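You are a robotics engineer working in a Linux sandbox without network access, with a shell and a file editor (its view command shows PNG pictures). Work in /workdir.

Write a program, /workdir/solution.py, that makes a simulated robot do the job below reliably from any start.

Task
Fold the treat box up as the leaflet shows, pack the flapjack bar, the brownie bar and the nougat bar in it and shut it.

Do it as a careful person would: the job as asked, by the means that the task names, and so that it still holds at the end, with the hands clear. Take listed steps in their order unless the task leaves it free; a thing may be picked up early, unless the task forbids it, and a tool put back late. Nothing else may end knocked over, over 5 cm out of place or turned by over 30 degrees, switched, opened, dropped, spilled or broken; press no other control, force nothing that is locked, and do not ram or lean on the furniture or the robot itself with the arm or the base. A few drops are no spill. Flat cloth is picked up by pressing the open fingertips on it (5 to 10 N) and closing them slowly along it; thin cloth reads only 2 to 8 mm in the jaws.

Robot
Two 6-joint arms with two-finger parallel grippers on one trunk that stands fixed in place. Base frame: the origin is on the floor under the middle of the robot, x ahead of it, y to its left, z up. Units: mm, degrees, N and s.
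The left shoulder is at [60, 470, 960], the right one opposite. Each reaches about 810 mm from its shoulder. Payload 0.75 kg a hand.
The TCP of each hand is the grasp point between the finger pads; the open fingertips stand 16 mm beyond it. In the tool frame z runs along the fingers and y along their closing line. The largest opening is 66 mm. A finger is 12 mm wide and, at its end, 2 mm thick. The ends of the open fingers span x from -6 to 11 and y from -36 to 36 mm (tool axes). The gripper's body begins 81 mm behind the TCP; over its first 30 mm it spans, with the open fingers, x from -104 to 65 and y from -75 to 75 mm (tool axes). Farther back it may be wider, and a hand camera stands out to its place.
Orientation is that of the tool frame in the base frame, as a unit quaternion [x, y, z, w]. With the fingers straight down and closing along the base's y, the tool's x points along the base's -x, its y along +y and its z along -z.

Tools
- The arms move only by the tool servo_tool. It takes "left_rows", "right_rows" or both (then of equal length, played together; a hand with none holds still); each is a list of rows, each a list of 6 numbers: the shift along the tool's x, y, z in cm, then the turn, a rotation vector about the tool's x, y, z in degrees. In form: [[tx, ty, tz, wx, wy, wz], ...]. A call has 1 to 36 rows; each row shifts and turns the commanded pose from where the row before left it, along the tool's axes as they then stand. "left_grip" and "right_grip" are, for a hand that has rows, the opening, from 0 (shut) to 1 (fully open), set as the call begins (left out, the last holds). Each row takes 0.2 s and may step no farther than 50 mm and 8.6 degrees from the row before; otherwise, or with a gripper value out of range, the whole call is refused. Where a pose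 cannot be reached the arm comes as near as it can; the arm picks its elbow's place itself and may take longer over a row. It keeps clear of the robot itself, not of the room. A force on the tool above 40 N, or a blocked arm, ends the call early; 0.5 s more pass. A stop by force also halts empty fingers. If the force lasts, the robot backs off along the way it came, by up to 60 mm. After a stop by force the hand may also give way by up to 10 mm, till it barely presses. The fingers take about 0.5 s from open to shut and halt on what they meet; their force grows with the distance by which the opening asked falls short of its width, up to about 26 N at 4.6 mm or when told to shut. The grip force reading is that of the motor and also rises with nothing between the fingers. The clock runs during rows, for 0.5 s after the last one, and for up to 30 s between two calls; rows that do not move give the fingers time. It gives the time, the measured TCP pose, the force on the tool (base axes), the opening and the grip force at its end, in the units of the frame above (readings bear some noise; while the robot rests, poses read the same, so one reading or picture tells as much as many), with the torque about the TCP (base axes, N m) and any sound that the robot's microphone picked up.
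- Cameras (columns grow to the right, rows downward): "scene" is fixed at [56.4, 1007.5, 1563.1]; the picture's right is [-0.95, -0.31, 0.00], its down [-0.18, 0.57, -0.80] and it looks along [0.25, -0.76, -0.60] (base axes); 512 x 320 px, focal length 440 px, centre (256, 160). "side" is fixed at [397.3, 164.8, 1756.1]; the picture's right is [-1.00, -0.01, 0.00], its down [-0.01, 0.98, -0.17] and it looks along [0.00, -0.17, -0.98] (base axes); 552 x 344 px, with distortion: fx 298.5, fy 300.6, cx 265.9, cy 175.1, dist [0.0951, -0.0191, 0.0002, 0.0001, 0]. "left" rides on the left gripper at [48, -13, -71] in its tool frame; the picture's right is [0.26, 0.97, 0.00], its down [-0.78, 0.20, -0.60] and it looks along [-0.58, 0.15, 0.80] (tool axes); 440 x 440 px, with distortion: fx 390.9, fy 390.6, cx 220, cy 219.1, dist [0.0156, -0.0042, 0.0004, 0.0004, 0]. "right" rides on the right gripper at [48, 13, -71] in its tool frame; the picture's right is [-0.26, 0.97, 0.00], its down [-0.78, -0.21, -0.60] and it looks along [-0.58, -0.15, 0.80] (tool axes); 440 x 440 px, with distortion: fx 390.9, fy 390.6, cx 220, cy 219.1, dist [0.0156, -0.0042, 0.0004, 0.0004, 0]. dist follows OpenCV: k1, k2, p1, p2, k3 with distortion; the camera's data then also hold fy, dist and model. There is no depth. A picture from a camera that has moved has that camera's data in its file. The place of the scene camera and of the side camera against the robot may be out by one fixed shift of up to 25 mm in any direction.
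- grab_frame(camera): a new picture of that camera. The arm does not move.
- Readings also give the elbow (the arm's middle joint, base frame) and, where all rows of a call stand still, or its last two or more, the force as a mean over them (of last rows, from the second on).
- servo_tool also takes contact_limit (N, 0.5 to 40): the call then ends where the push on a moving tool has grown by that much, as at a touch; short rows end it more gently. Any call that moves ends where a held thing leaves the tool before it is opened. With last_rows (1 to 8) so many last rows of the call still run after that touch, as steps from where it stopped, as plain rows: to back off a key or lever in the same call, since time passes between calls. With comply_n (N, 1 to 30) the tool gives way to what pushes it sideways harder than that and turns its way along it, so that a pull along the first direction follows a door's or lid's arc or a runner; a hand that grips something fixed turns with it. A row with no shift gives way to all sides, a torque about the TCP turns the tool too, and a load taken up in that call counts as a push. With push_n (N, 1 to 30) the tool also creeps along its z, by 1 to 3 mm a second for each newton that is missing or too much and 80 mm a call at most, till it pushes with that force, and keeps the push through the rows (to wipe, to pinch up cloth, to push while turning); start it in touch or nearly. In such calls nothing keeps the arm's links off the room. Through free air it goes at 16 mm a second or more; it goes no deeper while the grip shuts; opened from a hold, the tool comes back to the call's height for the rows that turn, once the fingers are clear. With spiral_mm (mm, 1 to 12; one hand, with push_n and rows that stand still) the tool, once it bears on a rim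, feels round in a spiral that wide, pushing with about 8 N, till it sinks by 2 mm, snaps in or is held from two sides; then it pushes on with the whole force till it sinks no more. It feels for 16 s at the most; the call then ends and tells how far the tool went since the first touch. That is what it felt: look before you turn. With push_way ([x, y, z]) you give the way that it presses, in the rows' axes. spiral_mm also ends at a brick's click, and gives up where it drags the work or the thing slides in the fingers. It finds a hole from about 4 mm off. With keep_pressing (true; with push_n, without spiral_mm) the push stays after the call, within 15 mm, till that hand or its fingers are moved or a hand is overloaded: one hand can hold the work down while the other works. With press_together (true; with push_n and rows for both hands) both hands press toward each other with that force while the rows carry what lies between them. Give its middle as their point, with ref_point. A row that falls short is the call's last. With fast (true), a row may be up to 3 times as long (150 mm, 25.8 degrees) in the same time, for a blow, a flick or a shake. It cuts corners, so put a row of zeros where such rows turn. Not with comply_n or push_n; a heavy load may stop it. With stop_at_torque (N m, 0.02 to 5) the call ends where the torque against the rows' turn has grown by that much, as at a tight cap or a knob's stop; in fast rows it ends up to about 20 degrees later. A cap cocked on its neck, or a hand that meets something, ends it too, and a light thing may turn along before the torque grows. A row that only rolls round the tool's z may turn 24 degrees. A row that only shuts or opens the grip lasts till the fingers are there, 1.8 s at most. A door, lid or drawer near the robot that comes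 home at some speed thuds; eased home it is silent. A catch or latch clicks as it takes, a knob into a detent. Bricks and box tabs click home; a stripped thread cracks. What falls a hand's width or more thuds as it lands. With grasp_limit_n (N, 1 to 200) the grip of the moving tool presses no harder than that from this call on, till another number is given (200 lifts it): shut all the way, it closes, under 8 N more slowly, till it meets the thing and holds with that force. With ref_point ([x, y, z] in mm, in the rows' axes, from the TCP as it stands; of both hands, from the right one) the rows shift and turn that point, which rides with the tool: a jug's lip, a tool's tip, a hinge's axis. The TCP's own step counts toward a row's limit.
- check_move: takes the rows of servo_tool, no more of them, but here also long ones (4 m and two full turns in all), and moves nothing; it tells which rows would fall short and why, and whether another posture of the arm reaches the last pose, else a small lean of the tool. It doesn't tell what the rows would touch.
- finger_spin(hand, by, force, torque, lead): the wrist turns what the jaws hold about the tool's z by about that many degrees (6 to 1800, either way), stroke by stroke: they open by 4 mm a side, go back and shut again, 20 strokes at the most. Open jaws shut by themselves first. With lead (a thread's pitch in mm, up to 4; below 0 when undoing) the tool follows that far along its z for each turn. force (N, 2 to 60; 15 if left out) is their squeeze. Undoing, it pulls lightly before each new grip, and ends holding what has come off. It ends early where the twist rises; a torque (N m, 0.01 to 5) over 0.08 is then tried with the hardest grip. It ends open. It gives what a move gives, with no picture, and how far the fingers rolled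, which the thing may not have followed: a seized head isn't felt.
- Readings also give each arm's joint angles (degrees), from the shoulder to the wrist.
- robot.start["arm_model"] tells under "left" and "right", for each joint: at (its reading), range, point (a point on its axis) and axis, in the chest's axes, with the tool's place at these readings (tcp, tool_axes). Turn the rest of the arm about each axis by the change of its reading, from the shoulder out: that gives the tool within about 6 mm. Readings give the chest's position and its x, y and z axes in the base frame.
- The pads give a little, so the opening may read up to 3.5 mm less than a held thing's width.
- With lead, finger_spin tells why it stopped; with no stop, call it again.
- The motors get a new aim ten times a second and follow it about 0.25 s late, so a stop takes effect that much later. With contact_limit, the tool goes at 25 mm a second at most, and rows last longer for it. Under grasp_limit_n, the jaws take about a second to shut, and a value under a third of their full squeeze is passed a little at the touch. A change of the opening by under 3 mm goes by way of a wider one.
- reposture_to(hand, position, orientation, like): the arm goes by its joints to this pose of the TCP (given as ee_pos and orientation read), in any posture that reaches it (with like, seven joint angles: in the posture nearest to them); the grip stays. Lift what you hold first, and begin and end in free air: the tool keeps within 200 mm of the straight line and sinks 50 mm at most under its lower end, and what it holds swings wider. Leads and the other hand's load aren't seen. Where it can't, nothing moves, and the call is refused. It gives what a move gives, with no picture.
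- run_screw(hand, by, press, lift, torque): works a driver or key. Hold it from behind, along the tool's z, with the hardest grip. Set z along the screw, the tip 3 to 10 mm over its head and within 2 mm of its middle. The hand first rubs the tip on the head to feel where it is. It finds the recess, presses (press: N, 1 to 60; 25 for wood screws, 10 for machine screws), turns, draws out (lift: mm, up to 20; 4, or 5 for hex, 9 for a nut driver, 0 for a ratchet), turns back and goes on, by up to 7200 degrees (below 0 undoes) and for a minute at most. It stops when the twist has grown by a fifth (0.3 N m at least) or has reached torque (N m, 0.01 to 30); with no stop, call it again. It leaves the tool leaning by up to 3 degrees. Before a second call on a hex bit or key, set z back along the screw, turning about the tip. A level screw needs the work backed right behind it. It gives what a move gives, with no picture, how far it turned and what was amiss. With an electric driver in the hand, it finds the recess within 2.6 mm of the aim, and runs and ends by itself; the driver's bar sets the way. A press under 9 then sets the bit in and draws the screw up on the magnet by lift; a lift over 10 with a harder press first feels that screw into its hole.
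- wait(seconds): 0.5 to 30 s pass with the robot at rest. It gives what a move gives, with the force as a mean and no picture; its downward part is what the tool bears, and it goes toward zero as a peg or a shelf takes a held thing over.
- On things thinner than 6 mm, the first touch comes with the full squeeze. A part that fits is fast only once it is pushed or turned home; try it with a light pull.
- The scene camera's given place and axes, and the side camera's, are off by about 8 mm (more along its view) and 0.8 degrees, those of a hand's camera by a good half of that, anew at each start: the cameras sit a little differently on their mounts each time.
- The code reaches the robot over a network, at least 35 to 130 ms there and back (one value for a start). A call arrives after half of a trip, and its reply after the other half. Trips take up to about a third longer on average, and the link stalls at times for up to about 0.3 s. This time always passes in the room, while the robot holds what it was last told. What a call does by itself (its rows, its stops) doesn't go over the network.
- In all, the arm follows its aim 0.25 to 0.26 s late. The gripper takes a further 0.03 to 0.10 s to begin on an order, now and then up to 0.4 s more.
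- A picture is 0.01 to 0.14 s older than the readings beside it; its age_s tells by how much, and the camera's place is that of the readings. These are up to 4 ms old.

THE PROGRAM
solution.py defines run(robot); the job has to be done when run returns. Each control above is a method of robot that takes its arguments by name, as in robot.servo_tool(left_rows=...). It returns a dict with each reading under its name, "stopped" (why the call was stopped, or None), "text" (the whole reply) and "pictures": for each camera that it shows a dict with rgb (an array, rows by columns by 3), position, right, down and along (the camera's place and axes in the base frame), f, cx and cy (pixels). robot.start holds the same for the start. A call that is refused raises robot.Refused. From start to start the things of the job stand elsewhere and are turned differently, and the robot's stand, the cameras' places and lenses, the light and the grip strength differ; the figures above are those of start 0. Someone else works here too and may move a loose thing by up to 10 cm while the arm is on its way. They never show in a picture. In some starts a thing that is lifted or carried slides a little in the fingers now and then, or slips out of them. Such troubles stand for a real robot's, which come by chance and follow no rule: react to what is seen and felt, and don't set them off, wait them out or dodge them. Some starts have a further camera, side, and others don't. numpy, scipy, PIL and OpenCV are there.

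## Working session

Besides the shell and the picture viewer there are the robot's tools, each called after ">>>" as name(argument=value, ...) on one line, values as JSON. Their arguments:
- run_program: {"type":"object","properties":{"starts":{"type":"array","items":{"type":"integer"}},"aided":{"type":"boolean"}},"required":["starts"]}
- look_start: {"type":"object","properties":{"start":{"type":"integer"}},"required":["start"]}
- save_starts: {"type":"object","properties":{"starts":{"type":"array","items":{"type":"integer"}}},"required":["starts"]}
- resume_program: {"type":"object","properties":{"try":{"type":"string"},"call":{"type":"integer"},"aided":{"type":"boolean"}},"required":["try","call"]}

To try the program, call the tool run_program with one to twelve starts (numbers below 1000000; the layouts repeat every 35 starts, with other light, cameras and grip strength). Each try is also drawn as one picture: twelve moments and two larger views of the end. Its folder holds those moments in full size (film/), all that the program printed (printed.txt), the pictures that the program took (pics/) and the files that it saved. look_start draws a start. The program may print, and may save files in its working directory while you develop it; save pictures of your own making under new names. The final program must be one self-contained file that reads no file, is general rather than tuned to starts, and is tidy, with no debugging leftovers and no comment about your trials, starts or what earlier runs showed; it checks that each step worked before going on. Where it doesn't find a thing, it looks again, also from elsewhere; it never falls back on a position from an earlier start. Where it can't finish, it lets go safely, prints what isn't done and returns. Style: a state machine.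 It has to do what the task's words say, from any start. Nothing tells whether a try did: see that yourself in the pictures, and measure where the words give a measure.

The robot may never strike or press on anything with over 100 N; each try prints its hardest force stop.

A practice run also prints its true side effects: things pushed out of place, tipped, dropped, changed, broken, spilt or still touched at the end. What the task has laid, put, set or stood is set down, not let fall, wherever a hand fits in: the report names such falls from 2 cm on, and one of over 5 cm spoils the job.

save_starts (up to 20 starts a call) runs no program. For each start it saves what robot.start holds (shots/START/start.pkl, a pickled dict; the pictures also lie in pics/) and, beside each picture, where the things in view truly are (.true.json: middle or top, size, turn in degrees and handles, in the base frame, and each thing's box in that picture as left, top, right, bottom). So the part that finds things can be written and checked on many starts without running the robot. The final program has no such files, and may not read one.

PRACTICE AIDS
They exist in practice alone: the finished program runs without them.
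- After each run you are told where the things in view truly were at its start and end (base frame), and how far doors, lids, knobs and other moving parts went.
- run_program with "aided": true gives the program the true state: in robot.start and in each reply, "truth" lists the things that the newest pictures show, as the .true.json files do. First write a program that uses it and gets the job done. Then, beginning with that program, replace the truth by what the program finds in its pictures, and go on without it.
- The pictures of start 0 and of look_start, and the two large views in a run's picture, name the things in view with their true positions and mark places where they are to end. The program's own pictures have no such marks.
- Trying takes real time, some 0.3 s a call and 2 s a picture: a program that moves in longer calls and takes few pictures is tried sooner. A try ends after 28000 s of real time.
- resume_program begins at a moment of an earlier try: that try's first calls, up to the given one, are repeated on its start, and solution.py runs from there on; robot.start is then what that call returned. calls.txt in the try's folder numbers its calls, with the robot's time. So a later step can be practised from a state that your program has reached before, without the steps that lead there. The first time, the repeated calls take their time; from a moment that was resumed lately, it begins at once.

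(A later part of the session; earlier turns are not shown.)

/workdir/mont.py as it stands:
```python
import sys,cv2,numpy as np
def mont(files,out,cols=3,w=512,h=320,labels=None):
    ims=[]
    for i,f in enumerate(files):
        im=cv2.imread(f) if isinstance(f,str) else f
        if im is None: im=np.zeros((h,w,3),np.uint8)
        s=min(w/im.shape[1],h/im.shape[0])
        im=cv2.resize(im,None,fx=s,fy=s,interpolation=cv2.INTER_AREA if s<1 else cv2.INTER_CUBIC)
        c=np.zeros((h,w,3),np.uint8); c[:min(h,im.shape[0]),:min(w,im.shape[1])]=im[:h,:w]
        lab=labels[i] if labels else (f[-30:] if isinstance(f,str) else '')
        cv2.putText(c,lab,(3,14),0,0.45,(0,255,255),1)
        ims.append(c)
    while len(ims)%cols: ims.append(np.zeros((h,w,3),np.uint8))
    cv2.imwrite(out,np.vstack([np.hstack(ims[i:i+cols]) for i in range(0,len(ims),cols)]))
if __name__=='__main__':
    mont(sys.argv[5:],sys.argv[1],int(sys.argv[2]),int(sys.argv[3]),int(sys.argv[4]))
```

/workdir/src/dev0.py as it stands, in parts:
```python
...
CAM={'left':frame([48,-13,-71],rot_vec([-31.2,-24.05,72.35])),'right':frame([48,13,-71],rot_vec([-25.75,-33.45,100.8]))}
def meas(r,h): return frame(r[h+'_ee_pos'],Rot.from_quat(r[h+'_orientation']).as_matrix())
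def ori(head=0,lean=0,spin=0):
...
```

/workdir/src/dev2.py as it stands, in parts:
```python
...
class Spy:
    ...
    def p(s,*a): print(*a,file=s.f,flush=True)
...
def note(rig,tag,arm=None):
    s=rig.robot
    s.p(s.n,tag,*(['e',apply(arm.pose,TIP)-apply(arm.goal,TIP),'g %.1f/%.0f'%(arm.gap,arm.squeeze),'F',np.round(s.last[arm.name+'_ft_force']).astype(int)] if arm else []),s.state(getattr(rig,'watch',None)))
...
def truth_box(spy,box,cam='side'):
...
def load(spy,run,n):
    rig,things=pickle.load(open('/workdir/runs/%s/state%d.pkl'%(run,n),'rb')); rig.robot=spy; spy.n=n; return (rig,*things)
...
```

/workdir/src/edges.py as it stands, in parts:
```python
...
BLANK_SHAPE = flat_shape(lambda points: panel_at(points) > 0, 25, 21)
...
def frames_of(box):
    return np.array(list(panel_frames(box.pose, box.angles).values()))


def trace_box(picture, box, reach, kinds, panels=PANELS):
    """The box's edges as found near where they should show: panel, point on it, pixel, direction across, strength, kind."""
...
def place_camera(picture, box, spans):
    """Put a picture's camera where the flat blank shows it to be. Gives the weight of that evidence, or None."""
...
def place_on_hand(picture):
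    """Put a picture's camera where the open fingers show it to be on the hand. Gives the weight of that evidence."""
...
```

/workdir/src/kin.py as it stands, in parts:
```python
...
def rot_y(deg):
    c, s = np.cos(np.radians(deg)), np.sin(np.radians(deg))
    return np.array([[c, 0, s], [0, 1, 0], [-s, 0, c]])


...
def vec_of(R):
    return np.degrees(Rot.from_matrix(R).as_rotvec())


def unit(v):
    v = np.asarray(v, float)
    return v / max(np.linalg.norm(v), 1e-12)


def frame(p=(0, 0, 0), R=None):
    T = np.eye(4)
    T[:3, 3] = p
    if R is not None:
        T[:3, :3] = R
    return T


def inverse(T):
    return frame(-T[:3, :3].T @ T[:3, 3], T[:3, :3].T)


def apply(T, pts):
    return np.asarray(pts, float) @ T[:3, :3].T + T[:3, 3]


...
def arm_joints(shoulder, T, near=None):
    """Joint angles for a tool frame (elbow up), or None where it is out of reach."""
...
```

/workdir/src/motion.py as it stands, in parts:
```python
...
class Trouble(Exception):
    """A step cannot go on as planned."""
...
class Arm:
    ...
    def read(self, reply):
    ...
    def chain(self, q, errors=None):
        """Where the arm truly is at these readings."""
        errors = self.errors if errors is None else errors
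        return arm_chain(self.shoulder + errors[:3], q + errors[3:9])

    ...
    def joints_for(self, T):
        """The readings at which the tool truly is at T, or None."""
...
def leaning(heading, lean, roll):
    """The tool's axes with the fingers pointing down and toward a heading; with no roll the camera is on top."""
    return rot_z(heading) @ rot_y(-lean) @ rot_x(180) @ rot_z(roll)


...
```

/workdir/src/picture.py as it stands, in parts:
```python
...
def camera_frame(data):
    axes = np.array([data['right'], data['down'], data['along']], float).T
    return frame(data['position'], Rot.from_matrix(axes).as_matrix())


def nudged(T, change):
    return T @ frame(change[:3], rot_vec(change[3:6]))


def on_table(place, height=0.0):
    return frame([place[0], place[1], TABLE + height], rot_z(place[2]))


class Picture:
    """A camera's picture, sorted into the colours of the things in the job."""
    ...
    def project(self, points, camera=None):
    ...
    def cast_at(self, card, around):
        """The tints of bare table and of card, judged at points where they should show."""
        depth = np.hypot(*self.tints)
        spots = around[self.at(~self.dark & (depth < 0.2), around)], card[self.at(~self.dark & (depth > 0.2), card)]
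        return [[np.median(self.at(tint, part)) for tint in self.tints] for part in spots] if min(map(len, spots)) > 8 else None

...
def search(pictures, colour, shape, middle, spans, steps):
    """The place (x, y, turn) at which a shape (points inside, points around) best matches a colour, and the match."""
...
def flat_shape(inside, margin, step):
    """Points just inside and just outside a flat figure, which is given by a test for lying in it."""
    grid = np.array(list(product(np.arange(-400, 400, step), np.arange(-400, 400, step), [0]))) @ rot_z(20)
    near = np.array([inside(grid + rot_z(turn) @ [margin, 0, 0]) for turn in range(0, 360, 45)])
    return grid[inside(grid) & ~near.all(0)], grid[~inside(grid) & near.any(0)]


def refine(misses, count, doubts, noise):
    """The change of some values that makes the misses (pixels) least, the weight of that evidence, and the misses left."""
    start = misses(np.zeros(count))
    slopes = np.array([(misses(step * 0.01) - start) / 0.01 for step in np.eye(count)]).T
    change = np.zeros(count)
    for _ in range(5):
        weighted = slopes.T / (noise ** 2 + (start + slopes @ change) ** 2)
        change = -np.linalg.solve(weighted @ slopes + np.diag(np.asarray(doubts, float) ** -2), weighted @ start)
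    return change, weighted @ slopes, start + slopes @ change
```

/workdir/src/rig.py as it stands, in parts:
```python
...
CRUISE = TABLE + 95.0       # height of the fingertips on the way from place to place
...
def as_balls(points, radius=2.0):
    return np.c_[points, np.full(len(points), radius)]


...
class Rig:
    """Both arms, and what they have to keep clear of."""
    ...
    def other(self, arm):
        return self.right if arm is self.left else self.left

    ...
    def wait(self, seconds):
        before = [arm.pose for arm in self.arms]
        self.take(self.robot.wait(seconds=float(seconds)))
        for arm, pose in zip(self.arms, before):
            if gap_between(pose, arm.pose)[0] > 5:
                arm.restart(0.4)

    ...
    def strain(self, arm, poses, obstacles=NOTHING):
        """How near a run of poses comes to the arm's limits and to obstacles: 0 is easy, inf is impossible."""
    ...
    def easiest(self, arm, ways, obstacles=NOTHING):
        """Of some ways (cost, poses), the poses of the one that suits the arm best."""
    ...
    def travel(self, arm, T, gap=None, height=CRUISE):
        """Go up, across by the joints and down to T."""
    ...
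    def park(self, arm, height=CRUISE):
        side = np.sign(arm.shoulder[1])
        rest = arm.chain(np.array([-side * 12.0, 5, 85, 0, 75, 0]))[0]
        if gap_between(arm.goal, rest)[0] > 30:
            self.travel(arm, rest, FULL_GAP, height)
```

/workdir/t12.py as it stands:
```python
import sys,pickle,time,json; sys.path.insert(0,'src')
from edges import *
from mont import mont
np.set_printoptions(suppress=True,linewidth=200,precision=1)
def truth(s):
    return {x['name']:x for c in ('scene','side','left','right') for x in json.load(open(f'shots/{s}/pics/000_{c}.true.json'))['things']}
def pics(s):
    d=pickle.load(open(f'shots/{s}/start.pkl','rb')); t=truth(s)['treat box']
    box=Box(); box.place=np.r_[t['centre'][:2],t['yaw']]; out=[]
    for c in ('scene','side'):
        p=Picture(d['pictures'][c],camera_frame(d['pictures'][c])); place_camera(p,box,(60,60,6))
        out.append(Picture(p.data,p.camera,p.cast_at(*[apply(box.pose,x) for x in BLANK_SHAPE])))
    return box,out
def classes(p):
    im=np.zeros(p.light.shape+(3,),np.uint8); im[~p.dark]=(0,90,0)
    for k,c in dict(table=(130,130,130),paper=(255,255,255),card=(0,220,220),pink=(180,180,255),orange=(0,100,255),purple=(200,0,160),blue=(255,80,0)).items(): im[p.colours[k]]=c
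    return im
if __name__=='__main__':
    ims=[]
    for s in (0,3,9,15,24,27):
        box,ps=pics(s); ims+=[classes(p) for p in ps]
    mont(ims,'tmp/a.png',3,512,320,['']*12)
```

View /workdir/tmp/m.png

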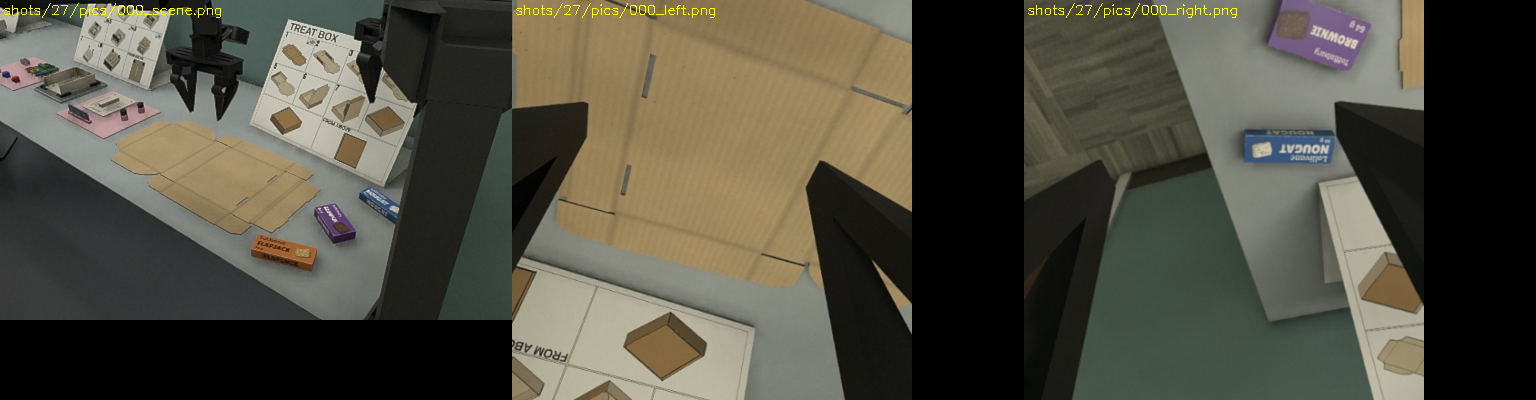

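View /workdir/runs/051_start27/film.png

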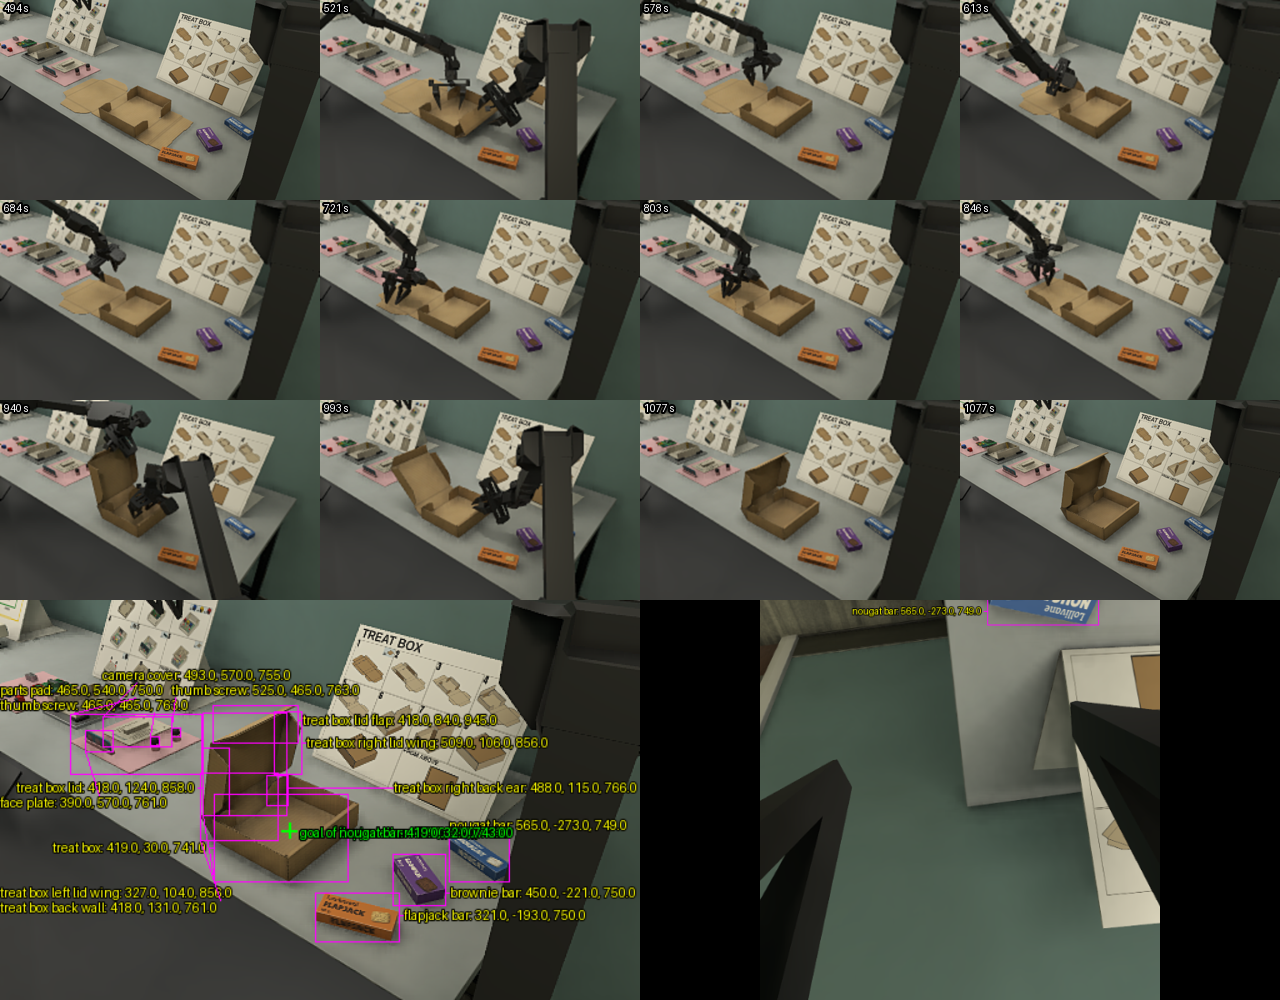

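```bash
cd /workdir; cat > t15.py <<'E'
from t12 import *
def reported(r,h): return frame(r[h+'_ee_pos'],Rot.from_quat(r[h+'_orientation']).as_matrix())
for s in range(0,40):
    d=pickle.load(open(f'shots/{s}/start.pkl','rb')); o=[]
    for h in ('left','right'):
        M=inverse(reported(d,h))@camera_frame(d['pictures'][h]); p=Picture(d['pictures'][h],M)
        w=place_on_hand(p); D=inverse(M)@p.camera
        o+=[np.r_[D[:3,3],vec_of(D[:3,:3])],'%.2f'%p.report]
    print(s,*o, M[:3,3] if s<3 else '')
E
python3 t15.py
```

```text
0 [-0.7  4.4 -1.1 -0.   0.  -0.3] 1.00 [-1.2  1.4  7.6 -0.1 -0.1 -0.3] 0.88 [ 48.5  11.9 -71.2]
1 [ 2.6 -2.  13.4 -0.   0.1 -0.2] 0.91 [ 4.2  1.8 -6.9 -0.1  0.1  0.1] 0.89 [ 47.4  12.2 -71.5]
2 [ 0.5 -4.7 -2.4  0.1  0.1  0.1] 1.00 [-4.2 -2.7  4.8 -0.   0.  -0.4] 0.86 [ 48.6  13.3 -71.3]
3 [ 3.7  6.3  8.7  0.  -0.1  0.6] 0.95 [ 0.1  4.3  3.8  0.1 -0.1 -0.1] 0.77 
4 [ 0.9  1.8  7.5 -0.2 -0.  -0.4] 0.98 [-0.7 -3.5  8.5 -0.2 -0.2 -0.4] 0.66 
5 [ 2.6 -0.2  2.9 -0.  -0.1  0.4] 1.00 [ 5.1  0.7  1.  -0.   0.2 -0.1] 0.77 
6 [ 1.4 -2.8  5.7 -0.1  0.2  0.3] 1.00 [ 1.9  1.4 11.7 -0.2  0.1  0.3] 0.88 
7 [-3.3 -0.9  8.1 -0.1 -0.1 -0.3] 1.00 [ 0.6  2.   4.7  0.   0.2 -0.4] 0.93 
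8 [ 4.4  3.2 13.8 -0.   0.2 -0.3] 0.86 [ 3.5 -3.3 -4.8 -0.1  0.  -0.3] 1.00 
9 [ 4.2 -0.3  6.5  0.   0.1  0.1] 0.98 [ 4.6 -3.6 -6.2 -0.   0.2 -0.1] 0.93 
10 [-0.   3.  -4.5 -0.  -0.1  0. ] 1.00 [ 1.2  2.5  2.8  0.  -0.  -0. ] 1.00 
11 [-0.  -2.6 -6.3  0.  -0.1 -0.3] 1.00 [-0.1 -5.  -7.9  0.   0.  -0.3] 0.93 
12 [-0.4 -3.9  6.2 -0.1  0.1  0.2] 1.00 [ 2.2  4.9 -1.9 -0.  -0.  -0. ] 0.88 
13 [ 0.6  0.2 -3.4 -0.  -0.1  0. ] 1.00 [-4.3  3.4 -7.9 -0.1 -0.1 -0.6] 0.52 
14 [ 1.4  2.4 -7.4  0.1  0.2 -0.3] 1.00 [-1.   2.4  9.3  0.  -0.1 -0.3] 0.91 
15 [-1.6  0.2 -0.9 -0.1 -0.1 -0. ] 1.00 [-0.8 -0.2 -2.4  0.   0.1  0.3] 1.00 
16 [ 1.3  1.5  1.3  0.  -0.  -0. ] 1.00 [ 6.4 -2.5 -6.9  0.1  0.2  0.1] 0.93 
17 [-6.1 -2.2  2.6 -0.1 -0.1 -0.2] 0.98 [ 0.5 -1.9  3.  -0.1  0.1 -0.6] 0.96 
18 [-3.1 -0.6  3.9 -0.  -0.2  0.2] 1.00 [ 0.7 -3.7 -2.5  0.1  0.2 -0.2] 0.75 
19 [ 2.4 -1.6 11.2  0.1 -0.1  0.2] 0.95 [ 5.5  3.5  0.9 -0.   0.1 -0.2] 0.93 
20 [ 0.9 -0.8  4.9  0.1  0.1  0.1] 1.00 [ -4.    3.6 -14.8  -0.1  -0.1  -0.6] 0.57 
21 [-0.3 -0.7 -1.  -0.   0.1 -0.3] 1.00 [-3.8  2.1 -6.7  0.   0.  -0.3] 0.93 
22 [-1.3 -0.6 -7.   0.   0.  -0. ] 1.00 [-5.7  6.6  9.6 -0.  -0.1  0.7] 0.86 
23 [-1.3 -1.4 -0.5  0.1  0.1  0.1] 1.00 [ 1.4 -2.3 -4.   0.1  0.1  0.1] 0.66 
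24 [ 6.5 -7.6 -2.3  0.2  0.1 -0.2] 0.93 [-3.1 -1.  -5.2 -0.  -0.  -0.1] 0.73 
25 [ 2.6  0.4  2.3 -0.1  0.2  0.1] 1.00 [-1.4 -2.   5.3 -0.1  0.2 -0.6] 0.95 
26 [-2.7  0.4  3.8 -0.  -0.   0.2] 1.00 [-4.7 -1.  -9.  -0.   0.2 -0. ] 0.98 
27 [ 2.9 -0.8 -4.2  0.1  0.1 -0.1] 1.00 [ 0.2 -0.9 -2.6  0.   0.2 -0.1] 0.96 
28 [-3.  -1.5 -9.  -0.   0.   0.2] 1.00 [ 3.2 -1.2  4.6 -0.1  0.   0.1] 0.96 
29 [-2.5 -4.9 -0.7  0.2  0.1  0. ] 1.00 [ 2.2 -0.7 -0.5  0.1  0.   0.3] 0.95 
30 [ 1.4 -2.1 -2.5  0.   0.1 -0.1] 1.00 [-3.3 -1.8 -0.   0.   0.1  0.1] 0.88 
31 [-0.1 -3.1  0.4 -0.   0.1 -0.3] 1.00 [-1.5 -2.8  0.9  0.1 -0.   0.1] 0.86 
32 [-2.8  0.2  9.2  0.1 -0.2 -0.1] 0.98 [-3.  -4.1 10.6  0.1 -0.   0. ] 0.86 
33 [ 3.1  1.6 -5.   0.   0.2  0.1] 1.00 [-0.2 -1.1 -6.   0.   0.1 -0. ] 0.82 
34 [ 3.5 -0.4  3.6  0.2  0.  -0.3] 0.98 [ 2.4 -2.4 -1.4  0.   0.1  0.4] 0.82 
35 [-2.9  2.3  1.5  0.1  0.5 -0.6] 1.00 [ 4.4  2.4 -2.1  0.1 -0.   0. ] 0.91 
36 [ 3.9 -0.   2.7  0.1  0.1 -0. ] 1.00 [ 2.9 -7.3  4.7 -0.1  0.2 -0.4] 0.95 
37 [-1.8 -0.6 -2.1 -0.1  0.  -0.6] 1.00 [ 1.  -3.4  1.6 -0.   0.  -0.2] 0.80 
38 [-2.2  0.2  2.3 -0.  -0.  -0.4] 1.00 [ 1.9  4.7  1.4  0.1 -0.1 -0.3] 0.96 
39 [-0.2  2.8 -7.8  0.  -0.1  0.3] 1.00 [-2.1 -1.6 -0.2  0.1  0.1  0.3] 0.89 /workdir/src/picture.py:78: RuntimeWarning: invalid value encountered in logaddexp
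  slope = gaussian_filter1d(np.logaddexp(profile, 4) if kind == 'finger' else profile, 2, order=1)
```

```bash
cd /workdir; sed -i "s/np.logaddexp(profile, 4) if kind == 'finger' else profile/np.log(np.exp(profile) + 55) if kind == 'finger' else profile/" src/picture.py
cat > src/eyes.py <<'E'
from edges import *

# ---------------------------------------------------------------- looking

ERROR_SIZES = np.array([5, 5, 2, 1, 0.5, 0.5, 2.5, 2, 2, 4, 4, 6, 0.4, 0.4, 0.4])
LEAFLET_WIDTH, LEAFLET_HEIGHT, LEAFLET_SLOPE = 424.0, 304.0, 60.0


def leaflet_shape():
    inside, around = [part @ rot_y(LEAFLET_SLOPE) for part in flat_shape(
        lambda p: (abs(p[:, 1]) < LEAFLET_WIDTH / 2) & (p[:, 0] > 0) & (p[:, 0] < LEAFLET_HEIGHT), 30, 18)]
    return inside, np.where(around[:, 2:] < 0, around * [2, 1, 0], around)


def bearing(arm, point):
    return np.degrees(np.arctan2(point[1] - arm.shoulder[1], point[0] - arm.shoulder[0]))


class Eyes:
    """The cameras: where they sit (those of the hands in the tool frame) and how they tint things."""

    def __init__(self, rig):
        self.rig, self.casts, self.overviews = rig, {}, []
        self.cameras = {name: camera_frame(data) for name, data in rig.robot.start['pictures'].items()}
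        self.fixed = [name for name in ('scene', 'side') if name in self.cameras]
        for arm in rig.arms:
            self.cameras[arm.name] = inverse(arm.pose) @ self.cameras[arm.name]

    def hand_camera(self, arm, q, errors):
        return arm.chain(q, errors)[0] @ nudged(self.cameras[arm.name], errors[9:])

    def grab(self, name, camera):
        return Picture(self.rig.robot.grab_frame(camera=name)['pictures'][name], camera, self.casts.get(name))

    def from_hand(self, arm):
        return self.grab(arm.name, self.hand_camera(arm, arm.q, arm.errors))

    def from_afar(self):
        return [self.grab(name, self.cameras[name]) for name in self.fixed]

    def viewpoints(self, arm, target, distance):
        """Poses in which a hand's camera looks down at a target, each with its line of sight."""
        mount = self.cameras[arm.name]
        for swing, lean, roll in product((-40, -20, 0, 20, 40), (5, 20, 33, 45), range(-135, 181, 45)):
            R = leaning(bearing(arm, target) + swing, lean, roll)
            sight = R @ mount[:3, :3] @ unit([0, -0.12, 1])
            if sight[2] < -0.62:
                yield frame(target - distance * sight - R @ mount[:3, 3], R), sight

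    def look_at(self, arm, target, distance=370.0, height=CRUISE):
        """A picture from a hand over the target."""
        T, = self.rig.easiest(arm, [(8 * sight[0] ** 2 + 2 * sight[1] ** 2, [T]) for T, sight in self.viewpoints(arm, target, distance)])
        self.rig.park(self.rig.other(arm), height)
        self.rig.travel(arm, T, FULL_GAP, height)
        return self.from_hand(arm)

    def find_blank(self, box):
        """Find the flat blank with the fixed cameras."""
        pictures = self.from_afar()
        box.place, match = max((search(pictures, 'card', BLANK_SHAPE, [420, 60, turn], (200, 320, 90), (20, 20, 10))
                                for turn in (0, 180)), key=lambda found: found[1])
        return match > 0.4

    def place_fixed_cameras(self, box):
        """Set the fixed cameras right by the flat blank, and find the leaflet."""
        for name, picture in zip(self.fixed, self.from_afar()):
            if place_camera(picture, box, (60, 60, 6)) is not None:
                self.cameras[name] = picture.camera
                self.casts[name] = picture.cast_at(*[apply(box.pose, part) for part in BLANK_SHAPE])
        self.overviews = self.from_afar()
        place, _ = search(self.overviews, 'paper', leaflet_shape(), [650, 100, 0], (120, 255, 40), (15, 15, 8))
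        face = np.array(list(product(np.linspace(0, LEAFLET_HEIGHT, 11), np.linspace(-0.5, 0.5, 15) * LEAFLET_WIDTH, [0])))
        self.rig.leaflet = apply(on_table(place), face @ rot_y(LEAFLET_SLOPE))

    def varied_views(self, arm, box, count):
        """Views of the blank in postures that differ as much as they can."""
        poses = [T for along, distance in ((-30, 260), (20, 330), (150, 280))
                 for T, _ in self.viewpoints(arm, apply(box.pose, [0, along, 0]), distance)]
        poses = [T for T in poses if apply(T, TIP)[2] > TABLE + 110 and self.rig.strain(arm, [T], as_balls(self.rig.leaflet, 45)) < 0.1]
        if len(poses) < count:
            raise Trouble('the %s hand cannot get a view of the blank' % arm.name)
        joints = np.array([arm.joints_for(T) for T in poses]) * [3, 2, 1.5, 1, 1.5, 0.5]
        chosen = [cdist(joints, [joints.mean(0)]).argmin()]
        while len(chosen) < count:
            chosen.append(cdist(joints, joints[chosen]).min(1).argmax())
        return [poses[i] for i in sorted(chosen, key=lambda i: joints[i, 5])]

    def calibrate(self, box):
        """Learn the arms' errors and the blank's true place from views of the blank. Tells whether the views agree."""
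        sightings, first = [], box.place.copy()
        for arm in self.rig.arms:
            for T in self.varied_views(arm, box, 9):
                if arm.joints_for(T) is None:
                    continue
                self.rig.travel(arm, T, FULL_GAP)
                self.rig.wait(0.5)
                picture = self.from_hand(arm)
                weight = place_camera(picture, box, (60, 60, 9))
                self.rig.note('view %s' % (getattr(picture, 'report', None),))
                if weight is not None:
                    self.casts[arm.name] = picture.cast_at(*[apply(box.pose, part) for part in BLANK_SHAPE])
                    sightings.append((arm, arm.q, inverse(box.pose) @ picture.camera, whitening(weight, 0.4, 0.08)))
                picture.camera = nudged(self.cameras[arm.name], arm.errors[9:])
                weight = place_on_hand(picture)
                if weight is not None:
                    sightings.append((arm, None, picture.camera, whitening(weight, 1.5, 1.0)))
                self.adjust(box, first, sightings)
            self.rig.park(arm)
        misses = self.adjust(box, first, sightings)
        self.rig.note('misses %s' % np.round(misses, 1))
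        return all(sum(miss < 7 for miss, (by, q, *_) in zip(misses, sightings) if by is arm and q is not None) >= 7
                   for arm in self.rig.arms)

    def adjust(self, box, first, sightings):
        """Fit the errors and the blank's place to where the cameras were sighted. Gives how ill each sighting fits."""
        arms = self.rig.arms

        def misses(change):
            errors = {arm: arm.errors + part for arm, part in zip(arms, change[:30].reshape(2, 15))}
            place, rows = box.place + change[30:], []
            for arm, q, seen, weight in sightings:
                miss = inverse(seen) @ (nudged(self.cameras[arm.name], errors[arm][9:]) if q is None else
                                        inverse(on_table(place, CARD / 2)) @ self.hand_camera(arm, q, errors[arm]))
                rows.append(weight @ np.r_[miss[:3, 3], np.degrees(miss[[2, 0, 1], [1, 2, 0]])])
            return np.concatenate(rows + [errors[arm] / ERROR_SIZES for arm in arms] + [(place - first) / [25, 25, 2]])

        change, _, left = refine(misses, 33, np.full(33, 100.0), 3.0)
        box.place = box.place + change[30:]
        for arm, part in zip(arms, change[:30].reshape(2, 15)):
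            arm.errors = arm.errors + part
            arm.goal = arm.chain(arm.goal_q)[0]
        return np.linalg.norm(left[:6 * len(sightings)].reshape(-1, 6), axis=1)


def whitening(weight, shift, turn):
    """What scales a camera's miss to its usual size, given the weight of the evidence and a least doubt."""
    return np.linalg.inv(np.linalg.cholesky(np.linalg.inv(weight + 0.01 * np.eye(6)) + np.diag(np.repeat([shift, turn], 3) ** 2)))
E
python3 - <<'E'
import re
s=open('/workdir/src/picture.py').read()
s=s.replace("""    for _ in range(5):
        weighted = slopes.T / (noise ** 2 + (start + slopes @ change) ** 2)
""","""    for _ in range(6):
        weighted = slopes.T / (noise ** 2 + (start + slopes @ change) ** 2)
""")
open('/workdir/src/picture.py','w').write(s)
E
cat > solution.py <<'E'
import sys; sys.path.insert(0,'/workdir/src')
from eyes import *
from dev2 import *
def run(robot):
    spy=Spy(robot); rig=Rig(spy); box=Box(); eyes=Eyes(rig); rig.watch=[]
    for a in rig.arms: rig.park(a)
    spy.p(eyes.find_blank(box),box.place,time.process_time())
    eyes.place_fixed_cameras(box)
    spy.p(eyes.calibrate(box),box.place,time.process_time())
    t=Box(); truth_box(spy,t); spy.p('truth',t.place)
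    for a in rig.arms: spy.p('cal',a.name,np.round(a.errors,2).tolist(),np.round(a.lag,2).tolist(),np.round(a.sag,2).tolist())
E
```

```text
(no output)
```

>>> run_program(starts=[27,4], aided=true)

```text
start 27: the program ran to its end; ended at 131 s after 67 calls; force stops 0; side effects: none; picture: runs/053_start27/film.png
truly, at the start (base frame, mm): treat box middle [447.0, 51.0, 741.0], turned 0.0 degrees; flapjack bar middle [320.0, -190.0, 750.0], turned -71.0 degrees; treat box inside top [447.0, 52.0, 743.0], turned 0.0 degrees; brownie bar middle [450.0, -221.0, 750.0], turned -124.0 degrees; nougat bar middle [565.0, -273.0, 749.0], turned -108.0 degrees; treat box left side middle [326.0, 51.0, 741.0], turned to 0.0 degrees (shut 90.0, open 0.0); treat box left front ear middle [325.0, -61.0, 741.0], turned to -0.0 degrees (shut 90.0, open 0.0); treat box front wall middle [446.0, -60.0, 741.0], turned to -0.0 degrees (shut 90.0, open 0.0); treat box wall top middle [446.0, -88.0, 741.0], turned to -0.0 degrees (shut 90.0, open 0.0); treat box left back ear middle [327.0, 161.0, 741.0], turned to 0.0 degrees (shut 90.0, open 0.0); treat box inner wall middle [446.0, -114.0, 741.0], turned to 0.0 degrees (shut 90.0, open 0.0); treat box back wall middle [447.0, 161.0, 741.0], turned to -0.0 degrees (shut 90.0, open 0.0); treat box right side middle [567.0, 50.0, 741.0], turned to 0.0 degrees (shut 90.0, open 0.0); treat box right front ear middle [566.0, -63.0, 741.0], turned to -0.0 degrees (shut 90.0, open 0.0); treat box left lid wing middle [337.0, 271.0, 741.0], turned to 0.0 degrees (shut 90.0, open 0.0); treat box right back ear middle [568.0, 160.0, 741.0], turned to 0.0 degrees (shut 90.0, open 0.0)
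truly, at the end (base frame, mm): treat box middle [447.0, 51.0, 741.0], turned 0.0 degrees; flapjack bar middle [320.0, -190.0, 750.0], turned -71.0 degrees; treat box inside top [447.0, 52.0, 743.0], turned 0.0 degrees; brownie bar middle [450.0, -221.0, 750.0], turned -124.0 degrees; nougat bar middle [565.0, -273.0, 749.0], turned -108.0 degrees; thumb screw middle [465.0, 465.0, 763.0], turned 90.0 degrees; thumb screw middle [525.0, 465.0, 763.0], turned 90.0 degrees; treat box lid flap middle [448.0, 368.0, 741.0], turned to 0.0 degrees (shut 90.0, open 0.0); treat box lid middle [448.0, 267.0, 741.0], turned to 0.0 degrees (shut 90.0, open 0.0); treat box right lid wing middle [558.0, 269.0, 741.0], turned to 0.0 degrees (shut 90.0, open 0.0); parts pad middle [465.0, 540.0, 750.0], turned -90.0 degrees; camera cover middle [493.0, 570.0, 755.0], turned -90.0 degrees; treat box left lid wing middle [337.0, 271.0, 741.0], turned to 0.0 degrees (shut 90.0, open 0.0); face plate middle [390.0, 570.0, 761.0], turned -90.0 degrees; treat box back wall middle [447.0, 161.0, 741.0], turned to -0.0 degrees (shut 90.0, open 0.0); treat box right back ear middle [568.0, 160.0, 741.0], turned to 0.0 degrees (shut 90.0, open 0.0)
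truly, parts that move: treat box left side turns from 90 (shut) to 0 (open) degrees: 0 at the start, 0 to 0 on the way, 0 at the end; treat box left front ear turns from 90 (shut) to 0 (open) degrees: -0 at the start, -0 to -0 on the way, -0 at the end; treat box front wall turns from 90 (shut) to 0 (open) degrees: -0 at the start, -0 to -0 on the way, -0 at the end; treat box wall top turns from 90 (shut) to 0 (open) degrees: -0 at the start, -0 to -0 on the way, -0 at the end; treat box left back ear turns from 90 (shut) to 0 (open) degrees: 0 at the start, 0 to 0 on the way, 0 at the end; treat box inner wall turns from 90 (shut) to 0 (open) degrees: 0 at the start, 0 to 0 on the way, 0 at the end; treat box back wall turns from 90 (shut) to 0 (open) degrees: -0 at the start, -0 to -0 on the way, -0 at the end; treat box right side turns from 90 (shut) to 0 (open) degrees: 0 at the start, 0 to 0 on the way, 0 at the end

start 4: the program ran to its end; ended at 129 s after 64 calls; force stops 0; side effects: none; picture: runs/053_start4/film.png
truly, at the start (base frame, mm): treat box middle [401.0, 48.0, 741.0], turned 4.0 degrees; flapjack bar middle [337.0, -173.0, 752.0], turned 42.0 degrees; treat box inside top [401.0, 50.0, 743.0], turned 4.0 degrees; brownie bar middle [468.0, -188.0, 752.0], turned 67.0 degrees; nougat bar middle [657.0, -158.0, 749.0], turned 159.0 degrees; treat box left side middle [280.0, 40.0, 741.0], turned to 0.0 degrees (shut 90.0, open 0.0); treat box left back ear middle [273.0, 150.0, 741.0], turned to 0.0 degrees (shut 90.0, open 0.0); treat box back wall middle [394.0, 159.0, 741.0], turned to 0.0 degrees (shut 90.0, open 0.0); treat box inner wall middle [412.0, -116.0, 741.0], turned to -0.0 degrees (shut 90.0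, open 0.0); treat box front wall middle [408.0, -62.0, 742.0], turned to 0.0 degrees (shut 90.0, open 0.0); treat box left front ear middle [288.0, -72.0, 741.0], turned to -0.0 degrees (shut 90.0, open 0.0); treat box wall top middle [410.0, -90.0, 742.0], turned to -0.0 degrees (shut 90.0, open 0.0); treat box left lid wing middle [276.0, 260.0, 741.0], turned to 0.0 degrees (shut 90.0, open 0.0); treat box lid middle [386.0, 264.0, 741.0], turned to 0.0 degrees (shut 90.0, open 0.0); treat box right side middle [521.0, 56.0, 741.0], turned to -0.0 degrees (shut 90.0, open 0.0); treat box right back ear middle [514.0, 166.0, 741.0], turned to 0.0 degrees (shut 90.0, open 0.0)
truly, at the end (base frame, mm): treat box middle [401.0, 48.0, 741.0], turned 4.0 degrees; flapjack bar middle [337.0, -173.0, 752.0], turned 42.0 degrees; treat box inside top [401.0, 50.0, 743.0], turned 4.0 degrees; brownie bar middle [468.0, -188.0, 752.0], turned 67.0 degrees; nougat bar middle [657.0, -158.0, 749.0], turned 159.0 degrees; treat box right lid wing middle [497.0, 275.0, 741.0], turned to 0.0 degrees (shut 90.0, open 0.0); treat box lid flap middle [380.0, 365.0, 741.0], turned to 0.0 degrees (shut 90.0, open 0.0); thumb screw middle [525.0, 565.0, 763.0], turned 90.0 degrees; treat box lid middle [386.0, 264.0, 741.0], turned to 0.0 degrees (shut 90.0, open 0.0); treat box right back ear middle [514.0, 166.0, 741.0], turned to 0.0 degrees (shut 90.0, open 0.0); treat box back wall middle [394.0, 159.0, 741.0], turned to 0.0 degrees (shut 90.0, open 0.0); treat box left lid wing middle [276.0, 260.0, 741.0], turned to 0.0 degrees (shut 90.0, open 0.0); parts pad middle [465.0, 640.0, 750.0], turned -90.0 degrees; treat box inner wall middle [412.0, -116.0, 741.0], turned to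 -0.0 degrees (shut 90.0, open 0.0); camera cover middle [493.0, 670.0, 755.0], turned -90.0 degrees; box leaflet middle [738.0, 119.0, 873.0], turned -96.0 degrees
truly, parts that move: treat box left side turns from 90 (shut) to 0 (open) degrees: 0 at the start, 0 to 0 on the way, 0 at the end; treat box left back ear turns from 90 (shut) to 0 (open) degrees: 0 at the start, 0 to 0 on the way, 0 at the end; treat box back wall turns from 90 (shut) to 0 (open) degrees: 0 at the start, 0 to 0 on the way, 0 at the end; treat box inner wall turns from 90 (shut) to 0 (open) degrees: -0 at the start, -0 to -0 on the way, -0 at the end; treat box front wall turns from 90 (shut) to 0 (open) degrees: 0 at the start, 0 to 0 on the way, 0 at the end; treat box left front ear turns from 90 (shut) to 0 (open) degrees: -0 at the start, -0 to -0 on the way, -0 at the end; treat box wall top turns from 90 (shut) to 0 (open) degrees: -0 at the start, -0 to -0 on the way, -0 at the end; treat box left lid wing turns from 90 (shut) to 0 (open) degrees: 0 at the start, 0 to 0 on the way, 0 at the end
```

```bash
cd /workdir; sed -E 's/np.float(32|64)//g; s/([0-9]\.[0-9][0-9])[0-9]+/\1/g' runs/053*/out.txt | cut -c1-220
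```

```text
True [435.6  62.2   0. ] 1.51
11 view (253, (0.60), (0.32)) [447, 51] 0 
14 view (406, (0.20), (0.33)) [447, 51] 0 
17 view (267, (0.34), (0.39)) [447, 51] 0 
20 view (268, (0.17), (0.37)) [447, 51] 0 
23 view (172, (0.18), (0.29)) [447, 51] 0 
26 view (262, (0.24), (0.38)) [447, 51] 0 
29 view (261, (0.24), (0.30)) [447, 51] 0 
32 view (331, (0.19), (0.55)) [447, 51] 0 
35 view (176, (0.38), (0.26)) [447, 51] 0 
41 view (127, (0.29), (0.24)) [447, 51] 0 
44 view (199, (0.22), (0.23)) [447, 51] 0 
47 view (268, (0.38), (0.32)) [447, 51] 0 
50 view (402, (0.13), (0.61)) [447, 51] 0 
53 view (234, (0.20), (0.34)) [447, 51] 0 
56 view (183, (0.20), (0.29)) [447, 51] 0 
59 view (271, (0.22), (0.38)) [447, 51] 0 
62 view (233, (0.18), (0.28)) [447, 51] 0 
65 view (300, (0.25), (0.43)) [447, 51] 0 
66 misses [ 0.4  2.7  0.4  2.2  0.3  3.1  0.2  3.   0.2  1.2  0.1  2.6  0.1  1.2  0.1 22.9  0.1  2.2  0.3  1.4  0.3  1.3  0.2  0.9  0.2  1.5  0.2  2.2  0.2  1.4  0.2  1.6  0.2  1.5  0.2] [447, 51] 0 
True [447.8  46.8  -0.9] 5.20
truth [446.6  50.7  -0.3]
cal left [-1.39, 3.04, -0.5, 0.46, -0.32, 0.23, -3.63, -2.38, -2.05, 2.84, -0.32, -4.07, 0.26, 0.13, -0.06] [0.16, 0.66, 0.52, 0.18, 0.11, 0.33] [0.0, 0.13, 0.12, 0.32, 0.25, 0.0]
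cal right [0.9, -2.39, -0.84, -0.87, -0.29, 0.05, 1.66, 0.94, 1.94, 0.38, -0.78, -2.55, 0.07, 0.29, 0.11] [0.21, 0.7, 0.37, 0.14, 0.1, 0.31] [0.0, 0.15, 0.14, 0.26, 0.23, 0.0]
True [388.9  51.1   4.4] 1.36
11 view (165, (0.93), (0.37)) [401, 48] 4 
14 view (133, (1.84), (0.25)) [401, 48] 4 
17 view (409, (0.23), (0.50)) [401, 48] 4 
20 view (221, (0.32), (0.33)) [401, 48] 4 
24 view (409, (0.17), (0.61)) [401, 48] 4 
27 view (126, (0.29), (0.25)) [401, 48] 4 
30 view (265, (0.22), (0.41)) [401, 48] 4 
33 view (192, (0.34), (0.24)) [401, 48] 4 
36 view (334, (0.25), (0.45)) [401, 48] 4 
41 view (240, (0.48), (0.43)) [401, 48] 4 
44 view (176, (0.23), (0.18)) [401, 48] 4 
47 view (167, (0.82), (0.30)) [401, 48] 4 
50 view (185, (0.44), (0.35)) [401, 48] 4 
53 view (162, (0.19), (0.29)) [401, 48] 4 
56 view (313, (0.32), (0.47)) [401, 48] 4 
59 view (96, (1.78), (0.24)) [401, 48] 4 
62 view (279, (0.17), (0.37)) [401, 48] 4 
63 misses [ 0.6  0.6  2.1  0.5  3.3  0.5  1.9  0.4  5.2  0.2  1.5  0.2 46.6  0.2  1.2  0.2 56.8  0.9  1.3  0.8  0.8 19.7  0.8  2.8  0.6  2.2  0.6  0.6  2.   0.6] [401, 48] 4 
False [405.8  46.8   3.6] 4.77
truth [400.9  48.4   3.8]
cal left [0.88, 0.52, -1.19, 0.58, -0.17, -0.12, -2.15, -1.13, -1.96, 1.43, 1.39, 7.17, -0.45, -0.32, -0.57] [0.09, 0.56, 0.5, 0.16, 0.1, 0.32] [0.0, 0.11, 0.2, 0.27, 0.2, 0.0]
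cal right [-1.54, -0.35, -3.06, 0.51, -0.32, 0.12, -2.68, -0.96, 0.55, -0.48, -4.59, 8.22, -0.39, -0.41, -0.61] [0.15, 0.75, 0.39, 0.13, 0.11, 0.32] [0.0, 0.12, 0.12, 0.27, 0.19, 0.0]
```

```bash
cd /workdir; ls runs/053_start4/pics | head -30; cat runs/053_start4/pics/*left.json | head -c 700
```

```text
000_left.json
000_left.png
000_right.json
000_right.png
000_scene.json
000_scene.png
000_side.json
000_side.png
004_scene.json
004_scene.png
005_side.json
005_side.png
006_scene.json
006_scene.png
007_side.json
007_side.png
008_scene.json
008_scene.png
009_side.json
009_side.png
013_left.json
013_left.png
017_left.json
017_left.png
021_left.json
021_left.png
025_left.json
025_left.png
030_left.json
030_left.png
{"position": [295.2, 76.0, 1114.3], "right": [-0.2522, 0.9673, 0.0238], "down": [0.7848, 0.1901, 0.5899], "along": [0.566, 0.1674, -0.8071], "f": 390.9, "cx": 220.0, "cy": 219.1, "fy": 390.6, "dist": [0.0156, -0.0042, 0.0004, 0.0004, 0], "model": "radial", "age_s": 0.11}{"position": [241.9, -32.3, 946.7], "right": [-0.8178, 0.2384, -0.5237], "down": [0.0171, 0.9198, 0.392], "along": [0.5752, 0.3117, -0.7563], "f": 390.9, "cx": 220.0, "cy": 219.1, "fy": 390.6, "dist": [0.0156, -0.0042, 0.0004, 0.0004, 0], "model": "radial", "age_s": 0.118}{"position": [534.5, 157.2, 1028.0], "right": [-0.5097, -0.7206, 0.4701], "down": [-0.6883, 0.6693, 0.2797], "along": [-0.5161, -0.181, -0.8372], "f": 390.9
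```

```bash
cd /workdir; cat > vz.py <<'E'
import sys,pickle,time,json,glob,copy; sys.path.insert(0,'/workdir/src')
from eyes import *
from mont import mont
from t12 import classes
np.set_printoptions(suppress=True,linewidth=200,precision=1)
def load_pic(f):
    d=json.load(open(f[:-3]+'json')); d['rgb']=cv2.imread(f)[:,:,::-1]; return d
def overlay(p,box,found=None,k=1):
    im=cv2.resize(np.ascontiguousarray(np.uint8(p.data['rgb'])[:,:,::-1]),None,fx=k,fy=k,interpolation=cv2.INTER_CUBIC)
    for T,pn in zip(frames_of(box),PANELS.values()):
        o=np.concatenate([np.linspace(a,b,6) for a,b in zip(pn.outline,np.roll(pn.outline,-1,0))])
        cv2.polylines(im,[np.int32(np.clip(((p.project(apply(T,o))+.5)*k-.5)*16,-1e5,1e5))],True,(255,255,0),1,cv2.LINE_AA,4)
    if found is not None:
        for f in found: cv2.circle(im,tuple(np.int32(((f[4:6]+.5)*k-.5)*16).tolist()),20,(255,0,255) if f[9] else (0,0,255),-1,cv2.LINE_AA,4)
    return im
E
cat > t16.py <<'E'
from vz import *
run='runs/053_start4'; E={'left':[0.88, 0.52, -1.19, 0.58, -0.17, -0.12, -2.15, -1.13, -1.96, 1.43, 1.39, 7.17, -0.45, -0.32, -0.57],'right':[-1.54, -0.35, -3.06, 0.51, -0.32, 0.12, -2.68, -0.96, 0.55, -0.48, -4.59, 8.22, -0.39, -0.41, -0.61]}
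st=pickle.load(open('shots/4/start.pkl','rb'))
class R: start=st
rig=Rig(R); eyes=Eyes(rig); box=Box(); box.place=np.array([405.8,46.8,3.6]); ims=[];lab=[]
for arm in rig.arms:
    for f in sorted(glob.glob(run+'/pics/*%s.png'%arm.name))[1:]:
        d=load_pic(f); q=arm_joints(arm.shoulder,camera_frame(d)@inverse(eyes.cameras[arm.name]))
        C=eyes.hand_camera(arm,q,np.array(E[arm.name])); p=Picture(d,C)
        im=overlay(p,box,trace_box(p,box,5,['outline','crease']))
        place_camera(p,box,(60,60,9)); D=inverse(C)@p.camera
        print(f[-13:],np.round(p.report,2).tolist(),np.r_[D[:3,3],vec_of(D[:3,:3])]); ims.append(im); lab.append(f[-13:-9])
mont(ims,'tmp/a.png',6,300,300,lab)
E
python3 t16.py
```

```text
/013_left.png [274.0, 0.29, 0.31] [ 0.1 -0.1 -0.1  0.   0.2  0.1]
/017_left.png [264.0, 0.29, 0.33] [-1.3 -0.9  1.2 -0.3  0.5  0. ]
/021_left.png [407.0, 0.24, 0.55] [ 0.5  0.7 -0.2  0.2  0.2  0.1]
/025_left.png [235.0, 0.34, 0.32] [0.1 1.7 2.4 0.1 0.2 0.1]
/030_left.png [415.0, 0.17, 0.62] [-0.5  1.5  0.4 -0.1 -0.1 -0.1]
/034_left.png [134.0, 0.43, 0.25] [16.3 -4.5 -3.8 -0.6 -2.4  0.5]
/038_left.png [286.0, 0.25, 0.44] [ 0.3  0.5  1.  -0.2  0.  -0. ]
/042_left.png [247.0, 0.3, 0.24] [ 1.2  2.5  0.8 -0.  -0.   0.2]
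/046_left.png [334.0, 0.25, 0.44] [ 0.7  0.2 -0.1 -0.   0.1  0. ]
053_right.png [416.0, 0.16, 0.58] [-1.4 -0.8 -0.3 -0.3  0.5  0.4]
057_right.png [176.0, 0.23, 0.24] [ 1.6  0.3  0.  -0.1  0.   0.1]Traceback (most recent call last):
  File "/workdir/t16.py", line 9, in <module>
    C=eyes.hand_camera(arm,q,np.array(E[arm.name])); p=Picture(d,C)
  File "/workdir/src/eyes.py", line 30, in hand_camera
    return arm.chain(q, errors)[0] @ nudged(self.cameras[arm.name], errors[9:])
           ~~~~~~~~~^^^^^^^^^^^
  File "/workdir/src/motion.py", line 59, in chain
    return arm_chain(self.shoulder + errors[:3], q + errors[3:9])
                                                 ~~^~~~~~~~~~~~~
TypeError: unsupported operand type(s) for +: 'NoneType' and 'float'
```

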